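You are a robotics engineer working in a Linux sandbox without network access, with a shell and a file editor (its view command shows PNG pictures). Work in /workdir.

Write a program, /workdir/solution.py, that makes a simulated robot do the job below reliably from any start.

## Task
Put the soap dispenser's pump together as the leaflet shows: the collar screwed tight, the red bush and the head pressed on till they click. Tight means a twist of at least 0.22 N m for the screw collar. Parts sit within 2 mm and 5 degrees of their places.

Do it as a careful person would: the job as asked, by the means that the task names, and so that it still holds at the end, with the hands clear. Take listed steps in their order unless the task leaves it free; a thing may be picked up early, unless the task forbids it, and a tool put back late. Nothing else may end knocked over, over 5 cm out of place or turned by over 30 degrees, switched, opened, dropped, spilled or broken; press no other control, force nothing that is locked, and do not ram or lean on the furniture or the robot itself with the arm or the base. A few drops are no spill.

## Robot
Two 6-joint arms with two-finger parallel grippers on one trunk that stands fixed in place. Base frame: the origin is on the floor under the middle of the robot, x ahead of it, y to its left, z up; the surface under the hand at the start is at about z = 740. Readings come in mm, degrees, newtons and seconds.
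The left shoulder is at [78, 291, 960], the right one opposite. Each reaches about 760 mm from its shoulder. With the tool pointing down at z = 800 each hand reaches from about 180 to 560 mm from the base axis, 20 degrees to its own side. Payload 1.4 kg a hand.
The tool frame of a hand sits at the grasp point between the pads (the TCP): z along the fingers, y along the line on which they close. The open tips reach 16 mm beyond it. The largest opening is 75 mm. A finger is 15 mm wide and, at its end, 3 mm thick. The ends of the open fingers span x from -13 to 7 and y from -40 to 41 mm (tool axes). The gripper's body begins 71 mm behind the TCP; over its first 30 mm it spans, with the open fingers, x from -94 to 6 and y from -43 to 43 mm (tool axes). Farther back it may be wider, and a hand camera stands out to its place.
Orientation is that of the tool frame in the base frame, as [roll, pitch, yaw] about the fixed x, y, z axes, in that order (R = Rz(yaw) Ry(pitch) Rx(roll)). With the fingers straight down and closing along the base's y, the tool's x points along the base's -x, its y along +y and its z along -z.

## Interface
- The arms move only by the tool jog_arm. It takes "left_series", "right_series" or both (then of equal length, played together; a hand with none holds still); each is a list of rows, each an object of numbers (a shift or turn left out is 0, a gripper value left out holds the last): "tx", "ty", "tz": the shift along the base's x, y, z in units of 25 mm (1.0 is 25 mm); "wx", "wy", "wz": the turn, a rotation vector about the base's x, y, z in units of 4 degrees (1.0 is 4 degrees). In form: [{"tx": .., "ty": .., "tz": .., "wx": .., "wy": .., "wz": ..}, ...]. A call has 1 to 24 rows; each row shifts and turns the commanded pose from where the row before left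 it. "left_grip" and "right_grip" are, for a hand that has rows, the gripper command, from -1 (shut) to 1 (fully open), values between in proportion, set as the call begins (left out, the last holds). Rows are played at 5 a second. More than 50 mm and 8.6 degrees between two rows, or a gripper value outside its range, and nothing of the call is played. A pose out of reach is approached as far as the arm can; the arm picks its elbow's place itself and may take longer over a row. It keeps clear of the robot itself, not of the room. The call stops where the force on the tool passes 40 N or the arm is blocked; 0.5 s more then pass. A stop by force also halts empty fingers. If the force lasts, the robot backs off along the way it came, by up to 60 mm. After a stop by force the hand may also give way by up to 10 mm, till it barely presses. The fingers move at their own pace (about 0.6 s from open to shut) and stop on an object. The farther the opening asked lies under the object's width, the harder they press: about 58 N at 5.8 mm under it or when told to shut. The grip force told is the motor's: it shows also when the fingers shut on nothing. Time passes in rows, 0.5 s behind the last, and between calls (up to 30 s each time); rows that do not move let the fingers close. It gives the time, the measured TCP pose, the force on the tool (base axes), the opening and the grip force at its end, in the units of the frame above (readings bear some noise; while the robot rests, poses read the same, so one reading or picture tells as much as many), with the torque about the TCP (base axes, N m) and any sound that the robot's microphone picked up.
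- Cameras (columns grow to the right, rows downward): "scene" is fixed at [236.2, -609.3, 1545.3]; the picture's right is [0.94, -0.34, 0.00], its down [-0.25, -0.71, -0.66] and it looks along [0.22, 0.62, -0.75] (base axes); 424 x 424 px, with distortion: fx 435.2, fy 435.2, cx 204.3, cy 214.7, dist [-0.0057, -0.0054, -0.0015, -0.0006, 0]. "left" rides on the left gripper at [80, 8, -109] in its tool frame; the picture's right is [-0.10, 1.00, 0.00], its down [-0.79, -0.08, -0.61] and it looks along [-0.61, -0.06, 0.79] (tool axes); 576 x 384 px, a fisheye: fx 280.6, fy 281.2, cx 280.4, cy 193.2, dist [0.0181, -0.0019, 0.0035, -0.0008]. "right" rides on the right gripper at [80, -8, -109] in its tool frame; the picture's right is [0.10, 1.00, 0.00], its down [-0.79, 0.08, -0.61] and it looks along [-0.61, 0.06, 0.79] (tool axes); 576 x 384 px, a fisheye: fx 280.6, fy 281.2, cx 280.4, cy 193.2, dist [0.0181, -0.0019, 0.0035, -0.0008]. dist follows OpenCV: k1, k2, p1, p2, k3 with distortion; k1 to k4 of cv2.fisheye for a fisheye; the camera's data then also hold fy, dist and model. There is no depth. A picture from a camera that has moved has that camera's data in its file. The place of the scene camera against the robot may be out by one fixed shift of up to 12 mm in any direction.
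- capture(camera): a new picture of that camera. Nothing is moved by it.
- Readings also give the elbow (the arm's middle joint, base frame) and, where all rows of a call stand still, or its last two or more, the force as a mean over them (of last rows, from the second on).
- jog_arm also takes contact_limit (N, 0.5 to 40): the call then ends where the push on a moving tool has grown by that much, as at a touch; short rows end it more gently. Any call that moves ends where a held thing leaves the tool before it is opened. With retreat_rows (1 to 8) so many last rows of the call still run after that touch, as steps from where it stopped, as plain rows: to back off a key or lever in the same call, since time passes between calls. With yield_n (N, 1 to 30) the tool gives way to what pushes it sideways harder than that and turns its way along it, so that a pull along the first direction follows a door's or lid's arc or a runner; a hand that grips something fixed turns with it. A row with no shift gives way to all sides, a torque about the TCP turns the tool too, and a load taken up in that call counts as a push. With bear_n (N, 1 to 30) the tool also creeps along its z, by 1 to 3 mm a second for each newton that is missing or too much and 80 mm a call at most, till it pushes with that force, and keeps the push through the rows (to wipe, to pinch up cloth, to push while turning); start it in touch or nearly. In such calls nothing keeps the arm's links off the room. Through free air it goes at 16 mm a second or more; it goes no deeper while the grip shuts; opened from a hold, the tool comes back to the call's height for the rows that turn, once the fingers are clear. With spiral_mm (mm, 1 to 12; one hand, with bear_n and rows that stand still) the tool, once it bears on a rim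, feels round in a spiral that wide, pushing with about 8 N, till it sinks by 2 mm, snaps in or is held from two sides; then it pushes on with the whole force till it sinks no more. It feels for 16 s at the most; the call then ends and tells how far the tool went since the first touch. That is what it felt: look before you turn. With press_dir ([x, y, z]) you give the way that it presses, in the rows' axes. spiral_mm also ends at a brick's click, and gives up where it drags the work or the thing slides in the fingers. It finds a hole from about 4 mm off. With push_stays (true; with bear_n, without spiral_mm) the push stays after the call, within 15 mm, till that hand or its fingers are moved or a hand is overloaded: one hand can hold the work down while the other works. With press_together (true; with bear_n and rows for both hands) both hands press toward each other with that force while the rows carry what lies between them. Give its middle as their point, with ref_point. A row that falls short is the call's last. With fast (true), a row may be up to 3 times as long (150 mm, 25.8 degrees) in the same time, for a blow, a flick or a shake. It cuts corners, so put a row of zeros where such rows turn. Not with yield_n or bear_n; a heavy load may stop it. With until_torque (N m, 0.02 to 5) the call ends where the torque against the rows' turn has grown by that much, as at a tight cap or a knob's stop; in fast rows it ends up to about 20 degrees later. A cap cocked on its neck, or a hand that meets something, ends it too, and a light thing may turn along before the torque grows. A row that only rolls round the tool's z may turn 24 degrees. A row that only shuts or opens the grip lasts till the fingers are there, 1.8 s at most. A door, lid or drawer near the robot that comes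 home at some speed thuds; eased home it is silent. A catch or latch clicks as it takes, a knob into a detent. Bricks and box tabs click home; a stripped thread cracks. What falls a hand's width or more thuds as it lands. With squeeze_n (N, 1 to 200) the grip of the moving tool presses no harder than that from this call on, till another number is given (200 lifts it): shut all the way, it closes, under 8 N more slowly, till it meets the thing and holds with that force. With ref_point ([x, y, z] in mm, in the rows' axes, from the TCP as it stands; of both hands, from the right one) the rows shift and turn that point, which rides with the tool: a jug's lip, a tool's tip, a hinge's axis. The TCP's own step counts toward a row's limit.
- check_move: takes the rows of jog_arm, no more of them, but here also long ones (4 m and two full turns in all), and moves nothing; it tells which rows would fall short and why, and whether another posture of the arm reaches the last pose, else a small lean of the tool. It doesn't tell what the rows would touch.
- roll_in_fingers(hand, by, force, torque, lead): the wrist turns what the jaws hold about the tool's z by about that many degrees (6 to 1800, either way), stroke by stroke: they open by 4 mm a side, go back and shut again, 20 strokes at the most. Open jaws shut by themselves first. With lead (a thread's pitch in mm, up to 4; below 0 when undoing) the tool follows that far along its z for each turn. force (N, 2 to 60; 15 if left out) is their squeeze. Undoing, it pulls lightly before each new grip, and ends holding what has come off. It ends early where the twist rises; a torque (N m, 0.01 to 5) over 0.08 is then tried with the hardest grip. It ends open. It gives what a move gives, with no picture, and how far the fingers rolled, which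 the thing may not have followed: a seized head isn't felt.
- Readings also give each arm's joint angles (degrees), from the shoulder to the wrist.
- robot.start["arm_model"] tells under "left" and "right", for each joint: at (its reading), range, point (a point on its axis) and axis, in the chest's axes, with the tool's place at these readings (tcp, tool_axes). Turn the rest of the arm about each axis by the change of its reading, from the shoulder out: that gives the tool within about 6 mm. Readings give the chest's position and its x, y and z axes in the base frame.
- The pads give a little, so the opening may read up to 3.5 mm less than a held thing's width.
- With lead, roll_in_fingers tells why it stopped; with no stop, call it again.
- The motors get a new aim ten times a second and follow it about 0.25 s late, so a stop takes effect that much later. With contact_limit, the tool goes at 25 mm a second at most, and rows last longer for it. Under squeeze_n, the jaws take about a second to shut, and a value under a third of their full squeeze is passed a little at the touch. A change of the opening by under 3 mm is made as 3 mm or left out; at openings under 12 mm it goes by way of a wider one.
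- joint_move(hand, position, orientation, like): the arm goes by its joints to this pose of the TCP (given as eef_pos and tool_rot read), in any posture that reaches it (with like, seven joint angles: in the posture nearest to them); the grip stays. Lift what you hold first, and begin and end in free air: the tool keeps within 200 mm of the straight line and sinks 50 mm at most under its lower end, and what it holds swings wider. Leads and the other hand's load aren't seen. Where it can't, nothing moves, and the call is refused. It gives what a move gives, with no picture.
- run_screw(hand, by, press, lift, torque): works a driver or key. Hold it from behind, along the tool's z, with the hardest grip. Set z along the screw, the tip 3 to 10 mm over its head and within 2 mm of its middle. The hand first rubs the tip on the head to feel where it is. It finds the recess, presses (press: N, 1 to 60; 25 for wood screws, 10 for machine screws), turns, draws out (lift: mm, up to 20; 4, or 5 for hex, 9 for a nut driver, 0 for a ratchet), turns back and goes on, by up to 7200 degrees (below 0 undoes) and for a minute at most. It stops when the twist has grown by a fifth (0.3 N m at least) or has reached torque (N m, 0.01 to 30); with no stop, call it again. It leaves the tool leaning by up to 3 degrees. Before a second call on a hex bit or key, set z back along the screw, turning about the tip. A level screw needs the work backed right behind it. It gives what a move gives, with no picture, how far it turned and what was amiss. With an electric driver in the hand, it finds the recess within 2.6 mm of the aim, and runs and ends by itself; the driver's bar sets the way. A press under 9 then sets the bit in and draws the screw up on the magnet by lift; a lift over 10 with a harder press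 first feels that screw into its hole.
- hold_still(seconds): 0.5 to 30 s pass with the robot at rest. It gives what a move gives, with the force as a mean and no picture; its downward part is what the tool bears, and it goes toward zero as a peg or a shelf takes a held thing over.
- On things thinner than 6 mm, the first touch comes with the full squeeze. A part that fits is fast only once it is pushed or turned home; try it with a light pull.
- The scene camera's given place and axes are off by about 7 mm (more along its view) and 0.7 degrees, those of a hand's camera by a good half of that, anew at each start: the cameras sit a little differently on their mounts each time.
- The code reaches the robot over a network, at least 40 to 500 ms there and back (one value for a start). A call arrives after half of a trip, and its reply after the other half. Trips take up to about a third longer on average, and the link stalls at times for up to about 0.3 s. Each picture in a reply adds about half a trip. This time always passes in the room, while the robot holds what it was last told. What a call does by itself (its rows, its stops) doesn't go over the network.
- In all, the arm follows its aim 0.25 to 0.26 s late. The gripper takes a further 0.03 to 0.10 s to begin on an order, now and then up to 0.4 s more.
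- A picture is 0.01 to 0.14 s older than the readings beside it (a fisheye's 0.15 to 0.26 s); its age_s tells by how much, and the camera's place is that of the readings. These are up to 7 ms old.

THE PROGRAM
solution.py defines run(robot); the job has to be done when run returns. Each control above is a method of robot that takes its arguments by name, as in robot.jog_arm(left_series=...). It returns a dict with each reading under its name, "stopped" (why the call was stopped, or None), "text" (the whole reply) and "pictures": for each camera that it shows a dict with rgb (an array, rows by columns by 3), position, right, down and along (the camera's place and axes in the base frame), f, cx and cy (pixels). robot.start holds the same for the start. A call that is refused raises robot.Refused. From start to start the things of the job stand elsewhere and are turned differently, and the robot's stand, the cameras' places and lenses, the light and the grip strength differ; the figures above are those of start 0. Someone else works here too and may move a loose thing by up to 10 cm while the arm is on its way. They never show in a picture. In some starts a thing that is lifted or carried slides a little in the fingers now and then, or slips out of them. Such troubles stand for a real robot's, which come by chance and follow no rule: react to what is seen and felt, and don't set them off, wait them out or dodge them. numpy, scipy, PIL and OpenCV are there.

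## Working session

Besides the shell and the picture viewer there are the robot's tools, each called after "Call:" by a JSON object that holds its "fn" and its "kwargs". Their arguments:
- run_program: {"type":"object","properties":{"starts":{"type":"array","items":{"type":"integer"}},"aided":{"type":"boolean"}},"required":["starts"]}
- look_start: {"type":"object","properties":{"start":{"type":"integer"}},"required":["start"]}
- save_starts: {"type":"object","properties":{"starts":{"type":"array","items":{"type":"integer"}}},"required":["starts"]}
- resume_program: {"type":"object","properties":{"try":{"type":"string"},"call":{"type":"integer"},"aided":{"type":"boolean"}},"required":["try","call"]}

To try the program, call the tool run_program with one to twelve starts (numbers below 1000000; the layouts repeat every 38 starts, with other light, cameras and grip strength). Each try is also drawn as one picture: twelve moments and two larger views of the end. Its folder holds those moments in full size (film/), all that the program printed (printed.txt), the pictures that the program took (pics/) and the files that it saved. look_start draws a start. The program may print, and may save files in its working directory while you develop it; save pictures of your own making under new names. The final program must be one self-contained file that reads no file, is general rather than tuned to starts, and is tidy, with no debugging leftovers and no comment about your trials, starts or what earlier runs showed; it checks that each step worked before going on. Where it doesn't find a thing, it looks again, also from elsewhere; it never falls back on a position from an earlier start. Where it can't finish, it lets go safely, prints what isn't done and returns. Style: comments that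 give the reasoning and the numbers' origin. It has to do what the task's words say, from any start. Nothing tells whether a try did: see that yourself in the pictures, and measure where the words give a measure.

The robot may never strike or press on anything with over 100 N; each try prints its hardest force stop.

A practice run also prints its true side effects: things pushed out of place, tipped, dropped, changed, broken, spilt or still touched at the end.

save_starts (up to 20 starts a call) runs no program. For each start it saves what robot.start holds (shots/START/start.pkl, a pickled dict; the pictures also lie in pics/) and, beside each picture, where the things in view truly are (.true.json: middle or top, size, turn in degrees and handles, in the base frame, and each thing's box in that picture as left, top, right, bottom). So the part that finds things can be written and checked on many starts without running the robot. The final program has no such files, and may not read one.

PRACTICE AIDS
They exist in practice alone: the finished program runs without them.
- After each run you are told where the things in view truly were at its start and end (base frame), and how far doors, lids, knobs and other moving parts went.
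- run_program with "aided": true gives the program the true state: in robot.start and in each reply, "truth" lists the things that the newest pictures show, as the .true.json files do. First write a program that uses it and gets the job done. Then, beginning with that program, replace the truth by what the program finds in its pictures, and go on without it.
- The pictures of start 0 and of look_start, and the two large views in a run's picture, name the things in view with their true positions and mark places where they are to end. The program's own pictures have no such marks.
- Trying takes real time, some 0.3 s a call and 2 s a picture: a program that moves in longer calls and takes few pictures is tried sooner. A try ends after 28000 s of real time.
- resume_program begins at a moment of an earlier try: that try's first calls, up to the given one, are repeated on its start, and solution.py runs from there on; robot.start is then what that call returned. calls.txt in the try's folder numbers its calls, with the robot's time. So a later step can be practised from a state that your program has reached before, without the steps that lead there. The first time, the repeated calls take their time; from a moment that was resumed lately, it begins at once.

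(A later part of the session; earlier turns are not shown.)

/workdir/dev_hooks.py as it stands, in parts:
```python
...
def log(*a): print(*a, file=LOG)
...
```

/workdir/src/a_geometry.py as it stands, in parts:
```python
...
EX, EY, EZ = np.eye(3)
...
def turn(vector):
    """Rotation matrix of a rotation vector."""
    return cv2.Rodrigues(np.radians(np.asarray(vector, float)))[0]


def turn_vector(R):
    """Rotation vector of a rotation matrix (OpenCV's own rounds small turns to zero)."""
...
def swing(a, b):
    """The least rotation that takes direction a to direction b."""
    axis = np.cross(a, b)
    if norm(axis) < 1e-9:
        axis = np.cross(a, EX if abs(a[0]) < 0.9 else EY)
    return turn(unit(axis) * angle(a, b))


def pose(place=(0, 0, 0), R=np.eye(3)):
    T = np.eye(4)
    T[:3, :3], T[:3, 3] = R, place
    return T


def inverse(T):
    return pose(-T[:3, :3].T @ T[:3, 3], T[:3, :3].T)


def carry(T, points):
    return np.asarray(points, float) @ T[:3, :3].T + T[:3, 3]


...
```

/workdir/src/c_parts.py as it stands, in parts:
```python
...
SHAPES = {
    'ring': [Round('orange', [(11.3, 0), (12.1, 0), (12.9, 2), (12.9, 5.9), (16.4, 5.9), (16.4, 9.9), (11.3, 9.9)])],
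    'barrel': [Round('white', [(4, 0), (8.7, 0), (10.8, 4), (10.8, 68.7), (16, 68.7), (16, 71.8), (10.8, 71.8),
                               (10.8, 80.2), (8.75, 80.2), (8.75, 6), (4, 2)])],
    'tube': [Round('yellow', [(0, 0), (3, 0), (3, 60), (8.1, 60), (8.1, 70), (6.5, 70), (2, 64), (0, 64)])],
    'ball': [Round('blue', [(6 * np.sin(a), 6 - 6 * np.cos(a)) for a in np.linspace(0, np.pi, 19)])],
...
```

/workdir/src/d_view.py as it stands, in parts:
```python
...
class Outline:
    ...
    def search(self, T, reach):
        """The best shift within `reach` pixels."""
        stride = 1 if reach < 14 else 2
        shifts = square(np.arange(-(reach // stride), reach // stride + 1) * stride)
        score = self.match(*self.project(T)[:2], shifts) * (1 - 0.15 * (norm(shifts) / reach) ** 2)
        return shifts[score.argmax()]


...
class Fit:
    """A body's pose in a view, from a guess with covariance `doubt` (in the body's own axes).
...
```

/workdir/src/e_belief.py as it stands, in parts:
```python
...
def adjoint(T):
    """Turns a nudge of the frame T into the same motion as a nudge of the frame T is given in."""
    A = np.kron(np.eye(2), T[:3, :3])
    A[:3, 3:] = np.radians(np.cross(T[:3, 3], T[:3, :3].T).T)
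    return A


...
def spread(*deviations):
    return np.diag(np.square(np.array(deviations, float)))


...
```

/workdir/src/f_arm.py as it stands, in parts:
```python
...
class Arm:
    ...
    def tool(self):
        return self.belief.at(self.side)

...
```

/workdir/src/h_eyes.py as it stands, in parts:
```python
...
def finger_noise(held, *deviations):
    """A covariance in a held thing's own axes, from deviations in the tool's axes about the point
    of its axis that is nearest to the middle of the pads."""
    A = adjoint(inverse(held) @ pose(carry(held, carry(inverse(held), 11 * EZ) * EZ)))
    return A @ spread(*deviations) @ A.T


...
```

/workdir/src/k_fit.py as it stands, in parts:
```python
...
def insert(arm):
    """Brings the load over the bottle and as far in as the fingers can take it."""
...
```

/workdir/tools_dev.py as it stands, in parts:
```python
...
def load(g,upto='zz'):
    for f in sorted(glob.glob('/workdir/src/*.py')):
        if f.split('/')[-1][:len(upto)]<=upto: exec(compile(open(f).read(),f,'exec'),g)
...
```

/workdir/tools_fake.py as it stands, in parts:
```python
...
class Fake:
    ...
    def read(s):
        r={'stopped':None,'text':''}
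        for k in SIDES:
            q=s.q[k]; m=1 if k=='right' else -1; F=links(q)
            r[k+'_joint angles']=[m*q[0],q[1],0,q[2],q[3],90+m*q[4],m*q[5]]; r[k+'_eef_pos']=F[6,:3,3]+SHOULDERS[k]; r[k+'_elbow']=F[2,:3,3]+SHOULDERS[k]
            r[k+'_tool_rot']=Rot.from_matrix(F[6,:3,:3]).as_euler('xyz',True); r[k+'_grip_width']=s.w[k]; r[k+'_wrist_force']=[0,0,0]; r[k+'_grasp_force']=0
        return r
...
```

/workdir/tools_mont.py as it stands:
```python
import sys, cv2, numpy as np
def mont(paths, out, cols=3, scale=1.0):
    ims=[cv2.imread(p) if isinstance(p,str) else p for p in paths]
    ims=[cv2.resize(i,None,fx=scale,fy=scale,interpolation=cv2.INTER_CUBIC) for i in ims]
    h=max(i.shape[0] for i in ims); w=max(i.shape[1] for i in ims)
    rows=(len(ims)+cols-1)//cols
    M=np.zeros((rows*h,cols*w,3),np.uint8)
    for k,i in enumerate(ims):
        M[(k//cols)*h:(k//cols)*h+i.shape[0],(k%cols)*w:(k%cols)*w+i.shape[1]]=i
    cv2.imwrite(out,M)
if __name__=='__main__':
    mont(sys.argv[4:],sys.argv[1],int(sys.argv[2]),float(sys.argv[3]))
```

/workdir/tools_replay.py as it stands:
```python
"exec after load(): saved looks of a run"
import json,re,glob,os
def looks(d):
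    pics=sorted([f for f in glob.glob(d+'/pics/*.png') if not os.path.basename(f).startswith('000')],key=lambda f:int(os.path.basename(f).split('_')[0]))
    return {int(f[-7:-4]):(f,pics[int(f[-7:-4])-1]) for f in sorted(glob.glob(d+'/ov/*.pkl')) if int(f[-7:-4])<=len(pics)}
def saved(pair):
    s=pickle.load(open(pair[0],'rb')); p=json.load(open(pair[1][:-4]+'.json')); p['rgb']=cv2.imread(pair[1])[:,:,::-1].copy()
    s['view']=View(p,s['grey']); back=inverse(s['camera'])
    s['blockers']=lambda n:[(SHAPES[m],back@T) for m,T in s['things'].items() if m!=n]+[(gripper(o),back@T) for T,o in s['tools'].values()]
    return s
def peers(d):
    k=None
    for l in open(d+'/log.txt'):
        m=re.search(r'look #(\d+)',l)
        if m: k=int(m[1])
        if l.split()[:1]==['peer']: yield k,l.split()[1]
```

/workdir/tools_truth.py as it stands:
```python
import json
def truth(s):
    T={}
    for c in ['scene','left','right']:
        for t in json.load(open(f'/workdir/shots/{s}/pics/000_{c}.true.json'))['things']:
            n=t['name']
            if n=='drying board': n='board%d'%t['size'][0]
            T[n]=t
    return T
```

```bash
cd /workdir && cat > tmp/r1.py <<'E'
import sys; sys.path.insert(0,'/workdir')
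import numpy as np, tools_dev, pickle, cv2
tools_dev.load(globals()); exec(open('/workdir/tools_replay.py').read())
cases=[]
for d in sorted(glob.glob('/workdir/runs/04[6-9]*')+glob.glob('/workdir/runs/05*')):
    if not os.path.exists(d+'/log.txt'): continue
    L=open(d+'/log.txt').read().split('\n'); P=None; last=None; want=None; name=None
    for l in L:
        m=re.search(r'look #(\d+) (\w+)',l)
        if l.startswith('grasp '): name,side=l.split()[1:3]
        if l.startswith('TROUBLE'): want=None
        if l.strip().startswith('shut') and name=='ring': want=last; op=float(l.split()[1])
        if m:
            if want and m[2]==side:
                P=P or looks(d)
                if want in P and int(m[1]) in P: cases.append((d.split('/')[-1],int(m[1]),side,op,P[want],P[int(m[1])]))
                want=None
            last=int(m[1])
pickle.dump(cases,open('/workdir/tmp/ringcases.pkl','wb')); print(len(cases))
E
python3 tmp/r1.py; cat > tmp/r2.py <<'E'
import sys; sys.path.insert(0,'/workdir')
import numpy as np, tools_dev, pickle, cv2, itertools
np.set_printoptions(suppress=True,precision=1,linewidth=200)
tools_dev.load(globals()); exec(open('/workdir/tools_replay.py').read())
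cases=pickle.load(open('/workdir/tmp/ringcases.pkl','rb')); out=[]
for run,n,side,op,a,b in cases:
    p=pickle.load(open(a[0],'rb')); s=saved(b)
    held=inverse(p['tools'][side][0])@p['things']['ring']; tool=inverse(s['camera'])@s['tools'][side][0]
    bl=s['blockers']('ring'); v=s['view']
    base=spread(.7,.7,.7,1,1,1)
    f0=Fit(v,SHAPES['ring'],tool@held,base+finger_noise(held,1,2,1.5,8,4,5),bl)
    pivot=pose(13*EZ); A=adjoint(inverse(held)@pivot); N=base+A@spread(1,2,1.5,6,4,5)@A.T
    best=None
    for rx,ry in itertools.product((-24,-12,0,12,24),(-12,0,12)):
        T0=tool@pivot@pose(R=turn(np.array([rx,ry,0.])))@inverse(pivot)@held
        f=Fit(v,SHAPES['ring'],T0,N,bl)
        if f.count and (best is None or f.share>best.share): best=f
    def desc(T):
        M=inverse(pivot)@inverse(tool)@T@inverse(held)@pivot; H=inverse(tool)@T
        sw=turn_vector(swing(held[:3,2],H[:3,2])); c=inverse(pivot)@pose(R=turn(sw))  
        wall=carry(inverse(held),13*EZ); w=carry(H,np.zeros(3))+turn(sw)@held[:3,:3]@wall-13*EZ
        return np.r_[w,sw*np.array([np.sign(held[1,3]),1,np.sign(held[1,3])])]
    print(run[:3]+run[9:].ljust(4),n,'op %.1f'%op,'up' if held[2,2]<0 else 'DN','%.2f'%f0.share,desc(f0.T),'%.2f'%best.share,desc(best.T))
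E
OMP_NUM_THREADS=1 python3 tmp/r2.py
```

```text
66
0460    27 op 6.4 up 0.92 [-6.7  0.4 -5.2 -3.6 -5.4  1. ] 0.95 [-7.2  0.3 -4.3 -3.5 -5.7  1. ]
0461    27 op 6.2 up 0.95 [-2.7  0.4 -3.2 -2.9  0.6  0.8] 0.95 [-2.6  0.3 -3.3 -2.9  0.7  0.8]
04611   27 op 6.1 up 0.67 [-4.5 -1.1  4.3 -3.8 -1.8  1.8] 0.93 [-0.9 -0.2 -4.8 -3.4  9.2  1.6]
04621   27 op 4.3 up 0.94 [-4.3  1.9  1.3  0.7  2.2 -1. ] 0.94 [-4.2  2.   1.2  0.7  2.2 -1.1]
04622   27 op 6.2 up 0.92 [-3.6  0.2 -1.5 -1.6  1.4  2.3] 0.93 [-3.5  0.1 -1.5 -1.6  1.4  2.3]
0466    27 op 4.5 up 0.56 [-0.3  1.4 12.2  5.   4.7 -2.3] 0.98 [ 1.7  1.9  4.4 10.4 11.8 -4.9]
0466    34 op 6.2 up 0.91 [-4.9 -0.9 -0.9 -2.7  1.   0.7] 0.92 [-5.  -0.9 -0.8 -3.1  1.1  0.9]
0468    27 op 6.2 up 0.91 [-2.6  0.5 -0.8 -1.9 -0.1  0.5] 0.91 [-2.7  0.5 -0.7 -2.  -0.1  0.5]
04814   225 op 4.4 up 0.42 [-1.5  1.5 -1.3 -2.9  4.6  2. ] 0.94 [  2.    0.   -0.4 -17.7  11.1  12.4]
04821   32 op 15.6 up 0.44 [-0.1 -2.6  1.9 -0.6  0.3  1. ] 0.54 [-0.5 -5.7  0.4 -0.9 -3.9  1.5]
04821   53 op 6.2 up 0.95 [-1.9  0.2  0.9 -0.1  0.4  0. ] 0.96 [-1.8 -0.   0.7 -0.   0.4  0. ]
04825   27 op 5.0 up 0.98 [-5.3  1.3 -3.2  0.3  2.1 -0.3] 0.98 [-5.5  1.4 -2.7  0.2  2.1 -0.2]
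04910   28 op 7.0 up 0.77 [ 0.5 -0.2 -0.5  0.2 19.7  0.1] 0.80 [ 0.7 -0.3 -1.9  0.8 20.7  0.3]
04910   36 op 6.3 up 0.90 [-2.6 -0.9  0.4 -1.9  1.2  0.5] 0.92 [-2.9 -0.9  0.6 -1.8  1.1  0.5]
04911   28 op 6.1 up 0.65 [-6.7 -0.7  6.6 -1.3 -0.2  0.6] 0.96 [-2.2  0.  -3.3 -2.2 11.9  1. ]
04913   36 op 6.0 up 0.89 [-3.5  1.3 -3.6 -0.3  0.3  0.1] 0.91 [-3.3  1.1 -3.6 -1.   0.   0.3]
04919   28 op 6.2 up 0.81 [ 2.4  1.6 -0.1 -4.  10.1 -1.1] 0.83 [ 2.4  1.6 -0.3 -4.1 10.2 -1.1]
0493    28 op 6.3 up 0.87 [-2.8  0.2  0.4 -1.   0.9  0.3] 0.89 [-2.7  0.2  0.3 -1.2  0.9  0.3]
0493    36 op 6.4 up 0.91 [-3.4  0.5 -0.3 -0.7  1.   0.2] 0.91 [-2.8 -0.  -1.1 -0.7  1.1  0.2]
0495    28 op 6.7 up 0.96 [-3.6  0.1 -2.3 -0.5 -3.7  0.1] 0.96 [-3.6  0.  -2.2 -0.5 -3.8  0.1]
0497    28 op 5.3 up 0.98 [-3.  -0.4 -2.  -0.5  1.7  0.3] 0.99 [-3.2 -0.5 -1.8 -0.5  1.6  0.4]
0498    30 op 5.0 up 0.61 [-0.4 -0.5  1.   0.6  0.6 -0.2] 0.62 [-1.  -1.   8.9 -7.4 20.1  2. ]
0498    38 op 6.2 up 0.94 [-1.9  0.2  0.5 -2.3  1.4  0.6] 0.95 [-1.8 -0.1  0.  -2.4  1.6  0.6]
05012   28 op 6.3 up 0.90 [-3.8 -0.8 -1.4  0.2 -1.9 -0.1] 0.94 [-4.  -0.8 -1.3  0.1 -2.1 -0. ]
05013   28 op 3.6 up 0.94 [-2.8  2.4 -2.  -5.4  3.2  1.5] 0.94 [-2.9  2.4 -1.8 -5.3  3.1  1.5]
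05015   28 op 6.0 up 0.87 [-3.3  0.9  1.4 -1.7 -1.1  0.5] 0.87 [-3.5  0.9  1.5 -1.9 -1.2  0.5]
05017   40 op 6.2 up 0.69 [-7.3  2.7  6.6 -5.2 -3.9  2.5] 0.96 [-3.8  1.  -3.5  0.3  5.  -0.1]
05018   28 op 6.1 up 0.82 [-5.5  0.5 -1.8 -0.1  1.4  0.1] 0.86 [-3.4  0.5 -5.3 -1.7  0.5  1.2]
05020   28 op 6.2 up 0.96 [-5.5  0.6 -2.  -1.7  1.5  1.2] 0.97 [-5.5  0.7 -2.  -1.7  1.5  1.2]
05023   46 op 6.5 up 0.88 [-3.1 -1.8  2.  -1.6 -0.7  0.4] 0.89 [-3.  -1.7  1.8 -1.7 -0.4  0.5]
0509    28 op 4.8 up 0.94 [-4.6  0.6 -0.2 -0.9  1.3  0.4] 0.93 [-4.6  0.7 -0.1 -1.1  1.4  0.5]
05112   28 op 6.5 up 0.91 [ 0.  -0.5  1.1 -3.7  2.1  1. ] 0.91 [-0.  -0.5  1.2 -3.7  2.   1. ]
05124   30 op 5.5 up 0.60 [-5.5  1.2  1.1 -3.  -4.2  1.4] 0.95 [-4.4  2.1 -4.  -2.5  5.4  1.2]
05126   28 op 5.1 up 0.96 [-1.1 -0.4 -0.7 -1.2  4.   0.5] 0.97 [-1.4 -0.4 -0.6 -1.1  4.2  0.5]
05127   28 op 6.8 up 0.94 [-3.4  1.1  1.  -3.3  1.2  0.9] 0.95 [-2.8  0.9 -0.  -2.9  1.5  0.8]
05128   54 op 3.8 up 0.94 [ 1.5  2.1 -3.1 -4.  -0.9  1.9] 0.94 [ 1.5  2.1 -3.1 -4.  -0.9  1.9]
05129   38 op 3.7 up 0.87 [-1.   2.3 -6.3  0.7  1.2 -0.7] 0.85 [-1.5  2.3 -5.3  0.7  1.4 -0.7]
05130   28 op 5.3 up 0.96 [-0.6  1.5 -2.6 -2.2  5.3  1. ] 0.97 [-0.5  1.5 -2.8 -2.2  5.4  1. ]
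05131   28 op 5.7 up 0.68 [-6.3  3.3  8.4 -6.  -1.9  2.8] 0.97 [-2.6  2.  -1.9 -2.5  7.6  1.2]
052108  28 op 6.7 up 0.91 [-4.8  1.2 -2.4 -3.8 -6.   1. ] 0.91 [-4.8  1.2 -2.2 -3.4 -6.4  0.9]
052109  28 op 6.7 up 0.88 [-0.4 -0.8 -1.7 -9.9 15.3 -1. ] 0.89 [-0.5 -0.7 -1.6 -9.9 15.2 -1. ]
052110  28 op 5.1 up 0.94 [ 0.3 -1.2  0.1 -0.3  0.9  0.2] 0.96 [ 0.2 -1.2  0.3 -0.4  0.9  0.3]
052111  20 op 6.1 up 0.94 [-3.2  0.8 -3.1 -3.3  1.2  0.9] 0.94 [-3.1  0.7 -3.2 -3.4  1.3  0.9]
052112  28 op 6.8 up 0.95 [-2.  -0.8 -2.7 -3.1  5.9  0.8] 0.96 [-2.1 -0.7 -2.7 -2.9  6.1  0.8]
052113  28 op 6.2 up 0.62 [-5.4 -1.3  8.7  2.9  3.8 -0.8] 0.85 [-2.1 -0.7 -0.   5.8 14.5 -1.6]
052113  58 op 3.1 DN 0.35 [-1.  -1.1 -1.1 -2.8  2.2  2.4] 0.86 [  1.2   3.1   1.7 -16.1   0.8  13.6]
052113  66 op 7.7 DN 0.84 [ 0.1 -0.  -1.4 -6.6  0.2  5.6] 0.82 [ 0.2 -0.2 -1.5 -6.6  0.2  5.5]
052113  79 op 8.0 DN 0.87 [-0.3  1.1 -1.7 -9.3 -2.9  7.8] 0.88 [-0.1  1.5 -1.9 -9.3 -2.9  7.9]
052113  87 op 7.5 DN 0.90 [-0.2  1.4 -0.2 -7.9 -1.5  6.7] 0.92 [-0.1  1.4 -0.4 -8.  -1.3  6.8]
052113  95 op 7.9 DN 0.85 [-4.7  0.7 -1.4 -7.4 -0.7  6.3] 0.86 [-4.6  0.7 -1.4 -7.4 -0.5  6.3]
052113  105 op 7.2 DN 0.27 [-4.5 -1.1  3.   0.5  2.  -0.4] 0.84 [ -5.7  -4.   -1.2 -11.   -3.9   9.4]
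052113  113 op 6.8 DN 0.78 [ -2.8   2.5  -0.8 -10.   -3.    8.4] 0.82 [ -2.3   3.   -1.5 -10.2  -3.5   8.5]
052113  126 op 5.1 DN 0.33 [-3.4 -1.7  1.4  0.1  6.6 -0. ] 0.76 [ -3.6  -2.8  -0.4 -20.6 -10.2  17.5]
052113  134 op 6.0 DN 0.30 [-3.1  1.1  0.9 -2.   2.7  1.7] 0.79 [ -2.3   4.8   1.1 -18.8  -4.4  16. ]
052113  142 op 4.3 DN 0.40 [-1.7 -0.4  5.4 -6.3  4.3  5.3] 0.72 [ -1.   -1.8   1.3 -18.  -11.1  15.3]
052113  150 op 7.2 DN 0.91 [-0.1 -1.2 -0.5 -6.9 -1.1  5.8] 0.91 [-0.  -1.  -0.6 -6.9 -1.2  5.8]
052113  160 op 6.0 DN 0.48 [ -7.   -0.3   3.4 -12.4  -4.2   7.1] 0.82 [ -1.1   0.5  -1.  -20.3  -2.5  11.7]
052113  168 op 7.6 DN 0.87 [-4.3 -2.8  0.  -7.1 -2.   6.1] 0.90 [-4.3 -2.9  0.  -7.1 -1.9  6.1]
052113  185 op 3.3 DN 0.40 [-3.5 -4.4 -3.3  0.1 -2.4 -0.1] 0.91 [ -0.2   0.2   1.1 -18.6   4.   15.6]
052113  198 op 7.2 DN 0.45 [ -8.5   1.7   6.4  -4.4 -10.8   3.7] 0.77 [  1.8  -1.6   0.8 -18.3  -7.1  15.3]
052113  206 op 7.9 DN 0.89 [-4.6  1.9 -0.4 -5.7  0.4  5. ] 0.93 [-4.6  2.1 -0.4 -5.7  0.5  5. ]
052113  216 op 7.6 DN 0.83 [-1.8 -0.  -1.3 -7.3  1.   6.1] 0.84 [-1.7  0.  -1.5 -7.3  1.   6.1]
052113  224 op 4.8 DN 0.28 [-3.6 -1.3  8.  -0.8  4.8  0.7] 0.91 [  1.2   1.1   1.2 -21.6  -2.3  18.3]
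052113  232 op 5.6 DN 0.39 [-5.   2.   2.  -9.3 -4.7  3.3] 0.76 [ -1.3   1.8   0.7 -21.7  -0.6   7.9]
052130  28 op 6.1 up 0.87 [-3.3  1.   1.1 -2.4  1.2  0.6] 0.90 [-3.2  0.9  0.6 -2.2  1.4  0.6]
052131  40 op 5.9 up 0.57 [-4.6  1.7  4.  -6.2  1.2  2.9] 0.99 [-1.8 -0.2 -3.2 -5.2 11.9  2.4]
```

```bash
cd /workdir && cat src/e_belief.py | sed -n 60,202p; cat > tmp/o1.py <<'E'
import glob,re,collections,numpy as np
S=collections.defaultdict(list)
for d in sorted(glob.glob('/workdir/runs/05[012]*')):
    load=None
    for l in open(d+'/log.txt'):
        w=l.split()
        if not w: continue
        if w[0]=='grasp': cand=(w[1],w[2]); load=None
        if w[0]=='shut': load=cand
        if w[0] in('in',) and w[1]!='hand' or w[0] in ('down','TROUBLE'): load=None if w[0]!='TROUBLE' else load
        if w[0]=='look': side=w[2]; n=w[1]
        if w[0]=='fit' and load and w[1]==load[0] and side!=load[1]: S[w[1]].append((int(w[2]),float(w[4]),float(w[6]),d[-12:]+n))
for k,v in S.items():
    a=np.array([x[:3] for x in v]); g=a[:,0]>=15
    print(k,len(a),'count',np.percentile(a[:,0],[10,50,90]),'share',np.percentile(a[g,1],[2,10,50]).round(2) if g.any() else '','bad',[(x[0],x[1],x[2],x[3].split('t')[-1]) for x in v if x[0]>=40 and (x[1]<.5 or x[2]>4)][:9])
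E
python3 tmp/o1.py
```

```text
def joint_levers(q):
    """The nudge of the tool for one degree of each joint."""
    frames = links(q)
    back = inverse(frames[6])
    return np.array([adjoint(back @ frames[j])[:, 3 + LINKS[j][1]] for j in range(6)]).T


def error_terms(q):
    """How an arm's 16 joint errors add to its motors' angles: six fixed offsets, the droop of the
    four loaded joints (as the sine of their link's lean), and six that wander as the arm moves."""
    lean = np.radians(np.cumsum(q[..., 1:4], -1))
    A = np.zeros(q.shape + (16,)) + np.c_[np.eye(6), np.zeros((6, 4)), np.eye(6)]
    A[..., [1, 2, 3], [6, 7, 8]] = np.sin(lean)
    A[..., 4, 9] = -np.sin(np.radians(q[..., 4])) * np.cos(lean[..., 2])
    return A


def spread(*deviations):
    return np.diag(np.square(np.array(deviations, float)))


class Known:
    """A pose T, and by J how it is nudged by an error in each number of the belief."""

    def __init__(self, T, J):
        self.T, self.J = T, J

    def __matmul__(self, other):
        if isinstance(other, Known):
            return Known(self.T @ other.T, adjoint(inverse(other.T)) @ self.J + other.J)
        return Known(self.T @ other, adjoint(inverse(other)) @ self.J)

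    def seen_from(self, other):
        return Known(inverse(other.T), -adjoint(other.T) @ other.J) @ self


class Belief:
    """One Kalman filter over the arms' errors, the cameras' mounts and the things' poses.

    The readings are several millimetres and degrees off, and the parts fit within one; so every
    picture is used to learn the arms along with the things.  A thing's pose is kept in the frame
    that it moves with: the room's, a hand's or another thing's."""

    WANDER = np.array([0.07, 0.05, 0.05, 0.08, 0.08, 0.08])     # what the model leaves unexplained

    def __init__(self, things):
        names = [side + what for side in SIDES for what in (' base', ' mount', ' joints')] + list(things)
        ends = np.cumsum([16 if name.endswith('joints') else 6 for name in names])
        self.slots = {name: slice(a, b) for name, a, b in zip(names, np.r_[0, ends], ends)}
        self.cov = np.zeros((ends[-1], ends[-1]))
        self.values, self.frames = {}, {}
        self.motors, self.slack = {}, {side: np.zeros(6) for side in SIDES}
        # The deviations are those of the arms and mounts from one setting-up to the next.
        for side in SIDES:
            self.put(side + ' base', pose(SHOULDERS[side]), spread(8, 5, 4, 0.4, 0.9, 0.4))
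            self.put(side + ' mount', MOUNTS[side], spread(2.5, 2.5, 5, 0.35, 0.35, 0.35))
            slot = self.slots[side + ' joints']
            self.values[side + ' joints'] = np.r_[np.zeros(6), 0.2, 0.1, 0.3, 0.3, np.zeros(6)]
            self.cov[slot, slot] = spread(0.8, 0.8, 0.8, 2.5, 2.5, 2.5, 0.4, 0.4, 0.4, 0.4, *self.WANDER)

    def fixed(self, T):
        return Known(T, np.zeros((6, len(self.cov))))

    def own(self, name):
        return Known(self.values[name], np.eye(len(self.cov))[self.slots[name]])

    def put(self, name, known, noise, frame='room'):
        """Sets a pose (plain or Known) within a frame, with added noise in its own axes."""
        known, slot = known if isinstance(known, Known) else self.fixed(known), self.slots[name]
        across = known.J @ self.cov
        within = across @ known.J.T + noise
        self.cov[slot], self.cov[:, slot] = across, across.T
        self.cov[slot, slot] = within
        self.values[name], self.frames[name] = known.T, frame

    def attach(self, name, frame, noise):
        self.put(name, self.where(name).seen_from(self.where(frame)), noise, frame)

    def loosen(self, name, noise):
        self.cov[self.slots[name], self.slots[name]] += noise

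    def forget(self, name):
        self.values.pop(name, None)
        self.frames.pop(name, None)

    def chain(self, name):
        """A thing's name, then those of the frames that it moves with; the last is None if it is lost."""
        return [name] if name in (*SIDES, 'room', None) else [name, *self.chain(self.frames.get(name))]

    def true_joints(self, side, q):
        return q + error_terms(q) @ self.values[side + ' joints']

    def where(self, name):
        """The Known pose in the room of a thing, or of a hand's tool."""
        if name == 'room':
            return self.fixed(np.eye(4))
        if name not in SIDES:
            return self.where(self.frames[name]) @ self.own(name)
        q = self.true_joints(name, self.motors[name]) + self.slack[name]
        arm = self.fixed(links(q)[6])
        arm.J[:, self.slots[name + ' joints']] = joint_levers(q) @ error_terms(self.motors[name])
        return self.own(name + ' base') @ arm

    def at(self, name):
        """The same as a plain pose."""
        if name == 'room':
            return np.eye(4)
        if name not in SIDES:
            return self.at(self.frames[name]) @ self.values[name]
        return self.values[name + ' base'] @ links(self.true_joints(name, self.motors[name]) + self.slack[name])[6]

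    def camera(self, side):
        return self.where(side) @ self.own(side + ' mount')

    def doubt(self, known):
        return known.J @ self.cov @ known.J.T

    def learn(self, known, info, pull):
        """Takes in a measured nudge of a Known pose, as its information and information * nudge."""
        gain = self.cov @ known.J.T @ np.linalg.inv(np.eye(6) + info @ self.doubt(known))
        step = gain @ pull
        self.cov = self.cov - gain @ info @ known.J @ self.cov
        self.cov = (self.cov + self.cov.T) / 2
        for name, value in self.values.items():
            mine = step[self.slots[name]]
            self.values[name] = nudge(value, mine) if value.ndim == 2 else value + mine

    def move(self, side, q):
        """Takes in the motors' new angles.  The links trail them by the slack."""
        change = q - self.motors.get(side, q)
        slack = np.clip(self.slack[side] - change, -SLACK, SLACK)
        self.shake(side, 1 - np.exp(-norm(change) / 25), 0.3 * np.abs(slack - self.slack[side]))
        self.motors[side], self.slack[side] = q, slack

    def shake(self, side, share, extra=0.0):
        """Forgets a share of the arm's wandering errors."""
        end = self.slots[side + ' joints'].stop
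        slot, kept = slice(end - 6, end), 1 - share
        self.values[side + ' joints'][-6:] *= kept
        self.cov[slot] *= kept
        self.cov[:, slot] *= kept
        self.cov[slot, slot] += np.diag((1 - kept ** 2) * self.WANDER ** 2 + extra ** 2)
ring 89 count [ 75.6 112.  127.4] share [0.3  0.75 0.91] bad [(156, 0.0, 3.6, '28#36'), (125, 0.34, 3.8, '113#31'), (115, 0.38, 3.5, '113#33'), (114, 0.38, 3.4, '113#35'), (215, 0.29, 3.1, '113#71'), (214, 0.3, 3.2, '113#72'), (213, 0.31, 4.1, '113#73')]
barrel 79 count [144.8 155.  168.4] share [0.8  0.87 0.94] bad [(154, 0.85, 4.8, '23#65')]
tube 132 count [ 28. 114. 119.] share [0.62 0.76 0.96] bad [(118, 0.95, 4.4, '131#81')]
ball 70 count [ 0. 11. 13.] share [0.75 0.76 0.78] bad []
spring 73 count [43.2 48.  52. ] share [0.61 0.83 1.28] bad []
piston 75 count [120. 125. 130.] share [0.93 0.94 0.96] bad [(128, 0.95, 4.1, '13#128')]
bush 137 count [36. 45. 50.] share [0.49 0.61 0.75] bad [(107, 0.58, 6.5, '12#185'), (62, 0.68, 8.3, '12#187')]
collar 70 count [ 74.9  81.5 152. ] share [0.75 0.81 0.88] bad []
head 73 count [108.2 136.  149. ] share [0.7  0.73 0.82] bad [(118, 0.75, 4.5, '17#219'), (124, 0.74, 4.7, '17#221'), (137, 0.75, 4.2, '20#194')]
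```

```bash
cd /workdir && awk '/look #78 /,0' runs/052_start113/log.txt | awk '/look #/{l=$2; next} /^grasp|shut|TROUBLE|in hand|down|SHORT|at grip/{print l, $0}' | sed 's/  */ /g' | cut -c1-110 | head -90; python3 - <<'E'
import glob,re
from tools_mont import mont
L=open('/workdir/runs/052_start113/log.txt').read().split('\n'); ks=[]
for l in L:
    m=re.search(r'look #(\d+)',l)
    if m: k=int(m[1])
    if l.startswith('TROUBLE'): ks.append(k)
print(ks)
d='/workdir/runs/052_start113/ov/'
mont([d+'%03d.jpg'%j for k in ks[1:9] for j in (k,k+1)],'/workdir/tmp/m.png',4,0.62)
E
```

```text
#78 at grip True [-0.55 0.32 0.39 -0.34 0.06 -0.58]
#78 shut 8.0 26.2
#79 in hand ring lean 141 tips 1.0 opening 7.9 [ -1.25 -10.24 6.03]
#81 down [ 361.85 -204.61 760.43] tilt 106 [0.3 0.6 2.5]
#83 grasp ring right cost 3.8 opening 21 pitch 140
#86 at grip True [-0.24 -0.22 -0.09 -0.55 0.23 -0.3 ]
#86 shut 7.5 28.4
#87 in hand ring lean 140 tips 0.1 opening 7.5 [ -0.1 -10.62 6.68]
#89 down [ 360.99 -205.55 762.67] tilt 105 [0. 1.4 4.3]
#91 grasp ring left cost 3.8 opening 21 pitch 140
#94 at grip True [-0.75 -0.1 0.6 -0.38 -0.16 -1.1 ]
#94 shut 7.9 30.8
#95 in hand ring lean 139 tips 0.0 opening 7.8 [ -1.29 -10.79 7.68]
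#96 grasp ring right cost 8.8 opening 21 pitch 30
#97 TROUBLE ('ring',) the ring is not where it was
#99 down [300.16 246.97 759.25] tilt 104 [-0.2 2.4 4.9]
#101 grasp ring right cost 4.0 opening 21 pitch 140
#104 at grip False [ 2.33 -0.02 0.25 1.77 1.1 0.9 ]
#104 shut 7.2 26.5
#107 down [ 361.95 -208.28 756.42] tilt 103 [-1.3 -2.3 3.3]
#109 grasp ring left cost 3.9 opening 21 pitch 140
#112 at grip True [-0.92 0.15 -0.16 -0.65 0.1 -0.7 ]
#112 shut 6.8 27.8
#115 down [302.89 246.28 759.35] tilt 103 [-2.5 1.3 3. ]
#117 grasp ring right cost 3.6 opening 21 pitch 140
#120 at grip False [ 2.05 -0.48 0.4 -0.51 1.33 -0.8 ]
#120 shut 2.8 10.7
#120 TROUBLE ('ring',) the fingers did not close on the ring
#120 SHORT right [67.92 55.5 66.67 15.16 7.14 8.35] [67.85 56.69 67.29 16.02 7.09 8.43] [ 8.79 -7.62 101.64 70
#122 grasp ring right cost 4.1 opening 21 pitch 140
#125 at grip True [-0.34 0.2 0.68 0.29 0.1 0.53]
#125 shut 5.1 10.4
#128 down [ 360.72 -216.13 756.88] tilt 104 [-1.7 -0.3 3.7]
#130 grasp ring left cost 3.3 opening 21 pitch 140
#133 at grip True [-0.51 -0.5 0.81 -0.92 -0.1 -1.68]
#133 shut 6.0 23.0
#136 down [300.95 245.7 758.51] tilt 104 [-1.4 2.2 4.1]
#138 grasp ring right cost 3.4 opening 21 pitch 140
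#141 at grip False [ 0.87 -0.26 0.24 0.22 0.8 0.86]
#141 shut 4.3 14.0
#144 down [ 358.11 -216.84 759.52] tilt 102 [-2.4 -0.1 4.1]
#146 grasp ring right cost 3.8 opening 21 pitch 140
#149 at grip True [0.19 0.45 0.2 1.19 0.42 2.02]
#149 shut 7.2 26.6
#150 in hand ring lean 140 tips -0.0 opening 7.2 [ -0.17 -10.54 7.32]
#151 grasp ring left cost 14.0 opening 15 pitch 15
#151 TROUBLE ('ring',) a place is out of reach of the left arm
#152 in hand ring lean 141 tips 0.3 opening 6.3 [ -0.63 -10.13 6.9 ]
#154 down [ 360.03 -206.02 759.71] tilt 107 [-0.5 -0.1 3.2]
#156 grasp ring right cost 2.1 opening 21 pitch 150
#159 at grip True [ 0.46 0.56 0.2 -0.05 0.19 0.16]
#159 shut 6.0 11.2
#160 in hand ring lean 146 tips 1.7 opening 6.0 [-2.62 -9.31 5.15]
#162 down [ 361.04 -204.88 760.84] tilt 115 [-2.9 -2.3 3.4]
#164 grasp ring right cost 3.3 opening 21 pitch 140
#167 at grip True [-0.67 0.18 0.46 0.85 -0.75 1.35]
#167 shut 7.6 26.0
#168 in hand ring lean 140 tips -0.1 opening 7.5 [-0.99 10.9 7.96]
#169 grasp ring left cost 8.8 opening 21 pitch 30
#170 TROUBLE ('ring',) the ring is not where it was
#172 down [ 360.09 -207. 758.22] tilt 104 [-2.3 -1.2 3.2]
#176 grasp ring left cost 3.4 opening 21 pitch 140
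#179 at grip True [-0.1 0.01 0.32 -0.38 0.96 -0.87]
#179 shut 2.8 10.2
#179 TROUBLE ('ring',) the fingers did not close on the ring
#181 grasp ring left cost 3.5 opening 21 pitch 140
#184 at grip True [-0.06 0.3 0.09 -0.11 1.09 -0.14]
#184 shut 3.3 12.7
#187 down [302.17 246.23 761.42] tilt 102 [-0.7 0.4 4.7]
#189 grasp ring right cost 3.6 opening 21 pitch 140
#192 at grip False [ 3.32 -0.52 0.11 -0.1 1.25 0.13]
#192 shut 3.0 13.7
#192 TROUBLE ('ring',) the fingers did not close on the ring
#194 grasp ring right cost 3.6 opening 21 pitch 140
#197 at grip True [-0.68 0.05 0.83 0.03 0.85 -0.16]
#197 shut 7.2 30.6
#200 down [ 361.73 -204.41 758.8 ] tilt 103 [-1.4 0.7 3.7]
#202 grasp ring left cost 3.4 opening 21 pitch 140
#205 at grip True [-0.98 -0.47 0.3 -0.43 0.31 0.39]
#205 shut 7.9 28.5
#206 in hand ring lean 138 tips -0.3 opening 7.8 [ -0.52 -10.91 7.99]
#207 grasp ring right cost 9.6 opening 15 pitch 15
#208 TROUBLE ('ring',) the ring is not where it was
#210 down [296.3 249.3 758.74] tilt 101 [-1.7 0.5 4.9]
#212 grasp ring right cost 3.6 opening 21 pitch 140
#215 at grip False [ 1.33 0.44 0.49 0.38 1.09 -0.03]
#215 shut 7.6 27.2
#216 in hand ring lean 139 tips -0.9 opening 7.5 [ -1.52 -10.79 9.09]
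#218 down [ 357.91 -207.44 757.47] tilt 103 [-3.1 -1.5 2.6]
#220 grasp ring left cost 4.2 opening 21 pitch 140
[70, 97, 120, 151, 170, 179, 192, 208, 234]
```

View /workdir/tmp/m.png

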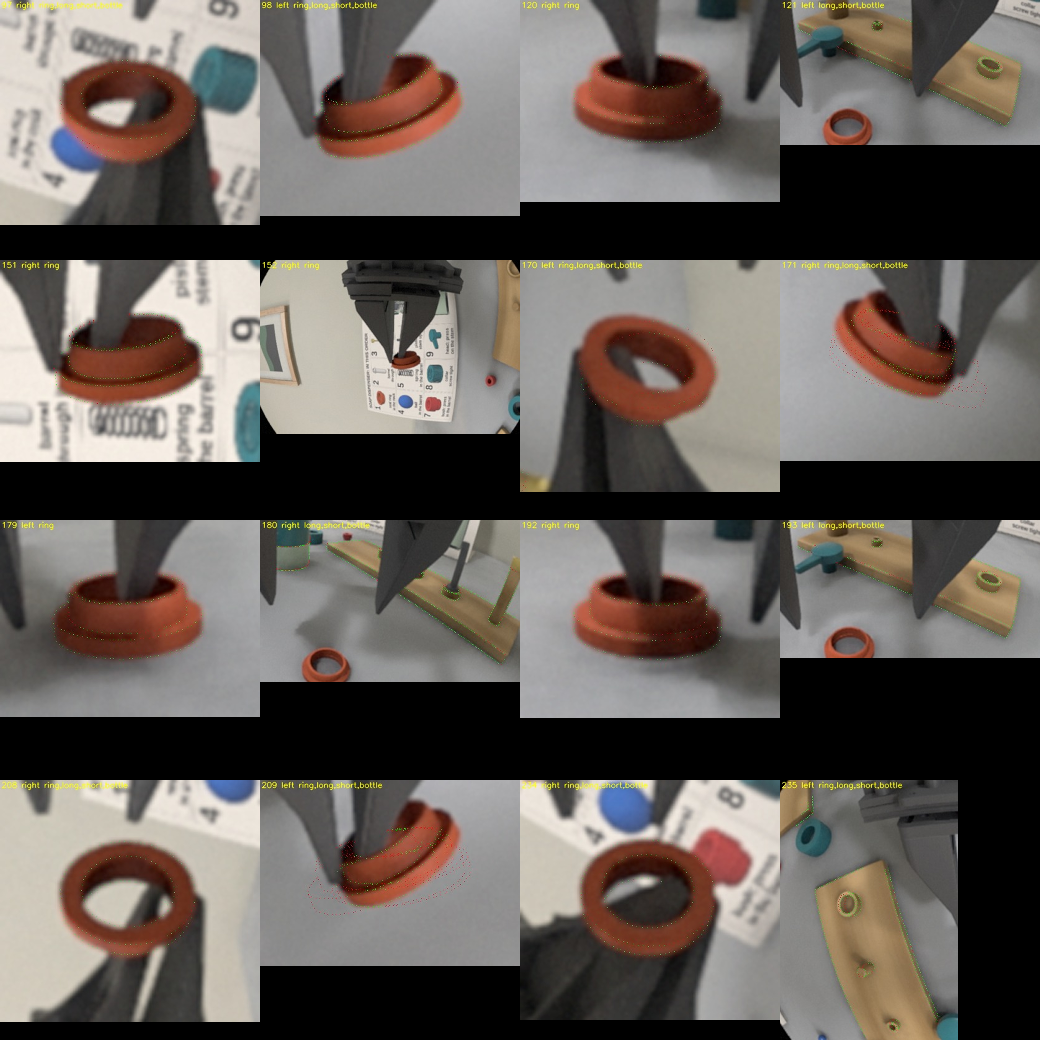

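```bash
cd /workdir && grep -n "def lowest" -A10 src/*.py | cut -c1-160; grep -n "def middle_of" -A4 src/*.py | cut -c1-160; sed -n 40,58p dev_hooks.py | cut -c1-260; grep -n "choose_landing\|ACROSS" src/*.py tmp/s2.py | cut -c1-140
```

```text
src/i_find.py:177:def lowest(name, T):
src/i_find.py-178-    """The lowest point of a thing, in its own frame."""
src/i_find.py-179-    points = np.vstack([solid.edges[0] for solid in SHAPES[name]])
src/i_find.py-180-    return points[np.argmin(points @ T[2, :3])]
src/i_find.py-181-
src/i_find.py-182-
src/i_find.py-183-def floors_near(belief, name, spot):
src/i_find.py-184-    """The heights that a thing near a spot may rest on: it may overhang a board's edge."""
src/i_find.py-185-    return np.unique(ground(belief, spot + square([-12, 0, 12]), [name]))
src/i_find.py-186-
src/i_find.py-187-
src/i_find.py:234:def middle_of(name):
src/i_find.py-235-    return (max(solid.high for solid in SHAPES[name] if isinstance(solid, Round)) / 2) * EZ
src/i_find.py-236-
src/i_find.py-237-
src/i_find.py-238-def spots_of(views, name, skip):
_fit_thing=fit_thing; _look=look; MARKS=[]
def fit_thing(arm,view,name,noise=0.0):
    seen,f=_fit_thing(arm,view,name,noise); ok=f.count>0
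    log('      fit',name+'*'*(np.ndim(noise)>0),f.count,'share %.2f surprise %.1f'%(f.share,f.surprise),gap(seen.T,f.T))
    if ok and MARKS is not None:
        u=f.outline.project(f.T)[0]; main=name not in('long','short','leaflet','bottle')
        MARKS.extend([(u[f.found>.5],(0,255,0),main),(u[f.found<=.5],(0,0,255),main)])
    return seen,f
def look(arm,names,view=None,steady=()):
    view=view or arm.photo(); MARKS.clear(); arm.__dict__.setdefault('last_seen',None); b=arm.belief
    log('   look #%d'%SPY[0].pics,arm.side,'call',SPY[0].calls)
    r=_look(arm,names,view,steady); picture(view,MARKS,'%d %s %s'%(SPY[0].pics,arm.side,','.join(names)))
    pickle.dump(dict(grey=arm.grey,side=arm.side,names=names,camera=b.camera(arm.side).T,things={n:b.at(n) for n in SHAPES if b.chain(n)[-1]},tools={a.side:(a.tool,a.opening) for a in (arm,arm.other)},truth=dict(SPY[0].truth)),open('ov/%03d.pkl'%SPY[0].pics,'w
    return r
def compare(b,names):
    for n in names:
        t=SPY[0].truth.get(n)
        if t and b.chain(n)[-1]:
            T=b.at(n); log('      %-7s belief'%n,carry(T,[13*(n=='head'),0,HALF[n]]),'tilt %.1f'%angle(T[:3,2],EZ),'sd',np.sqrt(np.diag(b.doubt(b.where(n))))[:3],'truth',t['centre'],t['tilt'],t['foot_top_z'])
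src/j_hands.py:13:ACROSS = (3, 33)    # height and width for taking the ring from outside, which only serves to shift it
src/j_hands.py:121:        floor, width = ACROSS if name == 'ring' else (floor, width)
src/j_hands.py:165:    if not (-20 if (name, grip.width) == ('ring', ACROSS[1]) else -4) < arm.opening - grip.width < 2.5:
src/j_hands.py:303:def choose_landing(arm, spot):
src/j_hands.py:327:        R = choose_landing(arm, spot)
```

```bash
cd /workdir; ls; wc -l src/*.py
```

```text
build.py
dev_guard.py
dev_guard2.py
dev_hooks.py
dev_run.py
dev_setup.py
exp1.py
exp10.py
exp2.py
exp3.py
exp4.py
exp5.py
exp6.py
exp7.py
exp8.py
exp9.py
lg.sh
ovm.py
pics
rep.py
runs
shots
sm.sh
solution.py
src
start0
tmp
tools_dev.py
tools_fake.py
tools_mont.py
tools_plot.py
tools_rec.py
tools_replay.py
tools_shape.py
tools_truth.py
v0.py
x0.py
zoom.py
    85 src/a_geometry.py
   152 src/b_solids.py
    41 src/c_parts.py
   259 src/d_view.py
   202 src/e_belief.py
   211 src/f_arm.py
   194 src/g_room.py
   154 src/h_eyes.py
   382 src/i_find.py
   337 src/j_hands.py
   244 src/k_fit.py
   139 src/l_screw.py
   206 src/m_job.py
  2606 total
```

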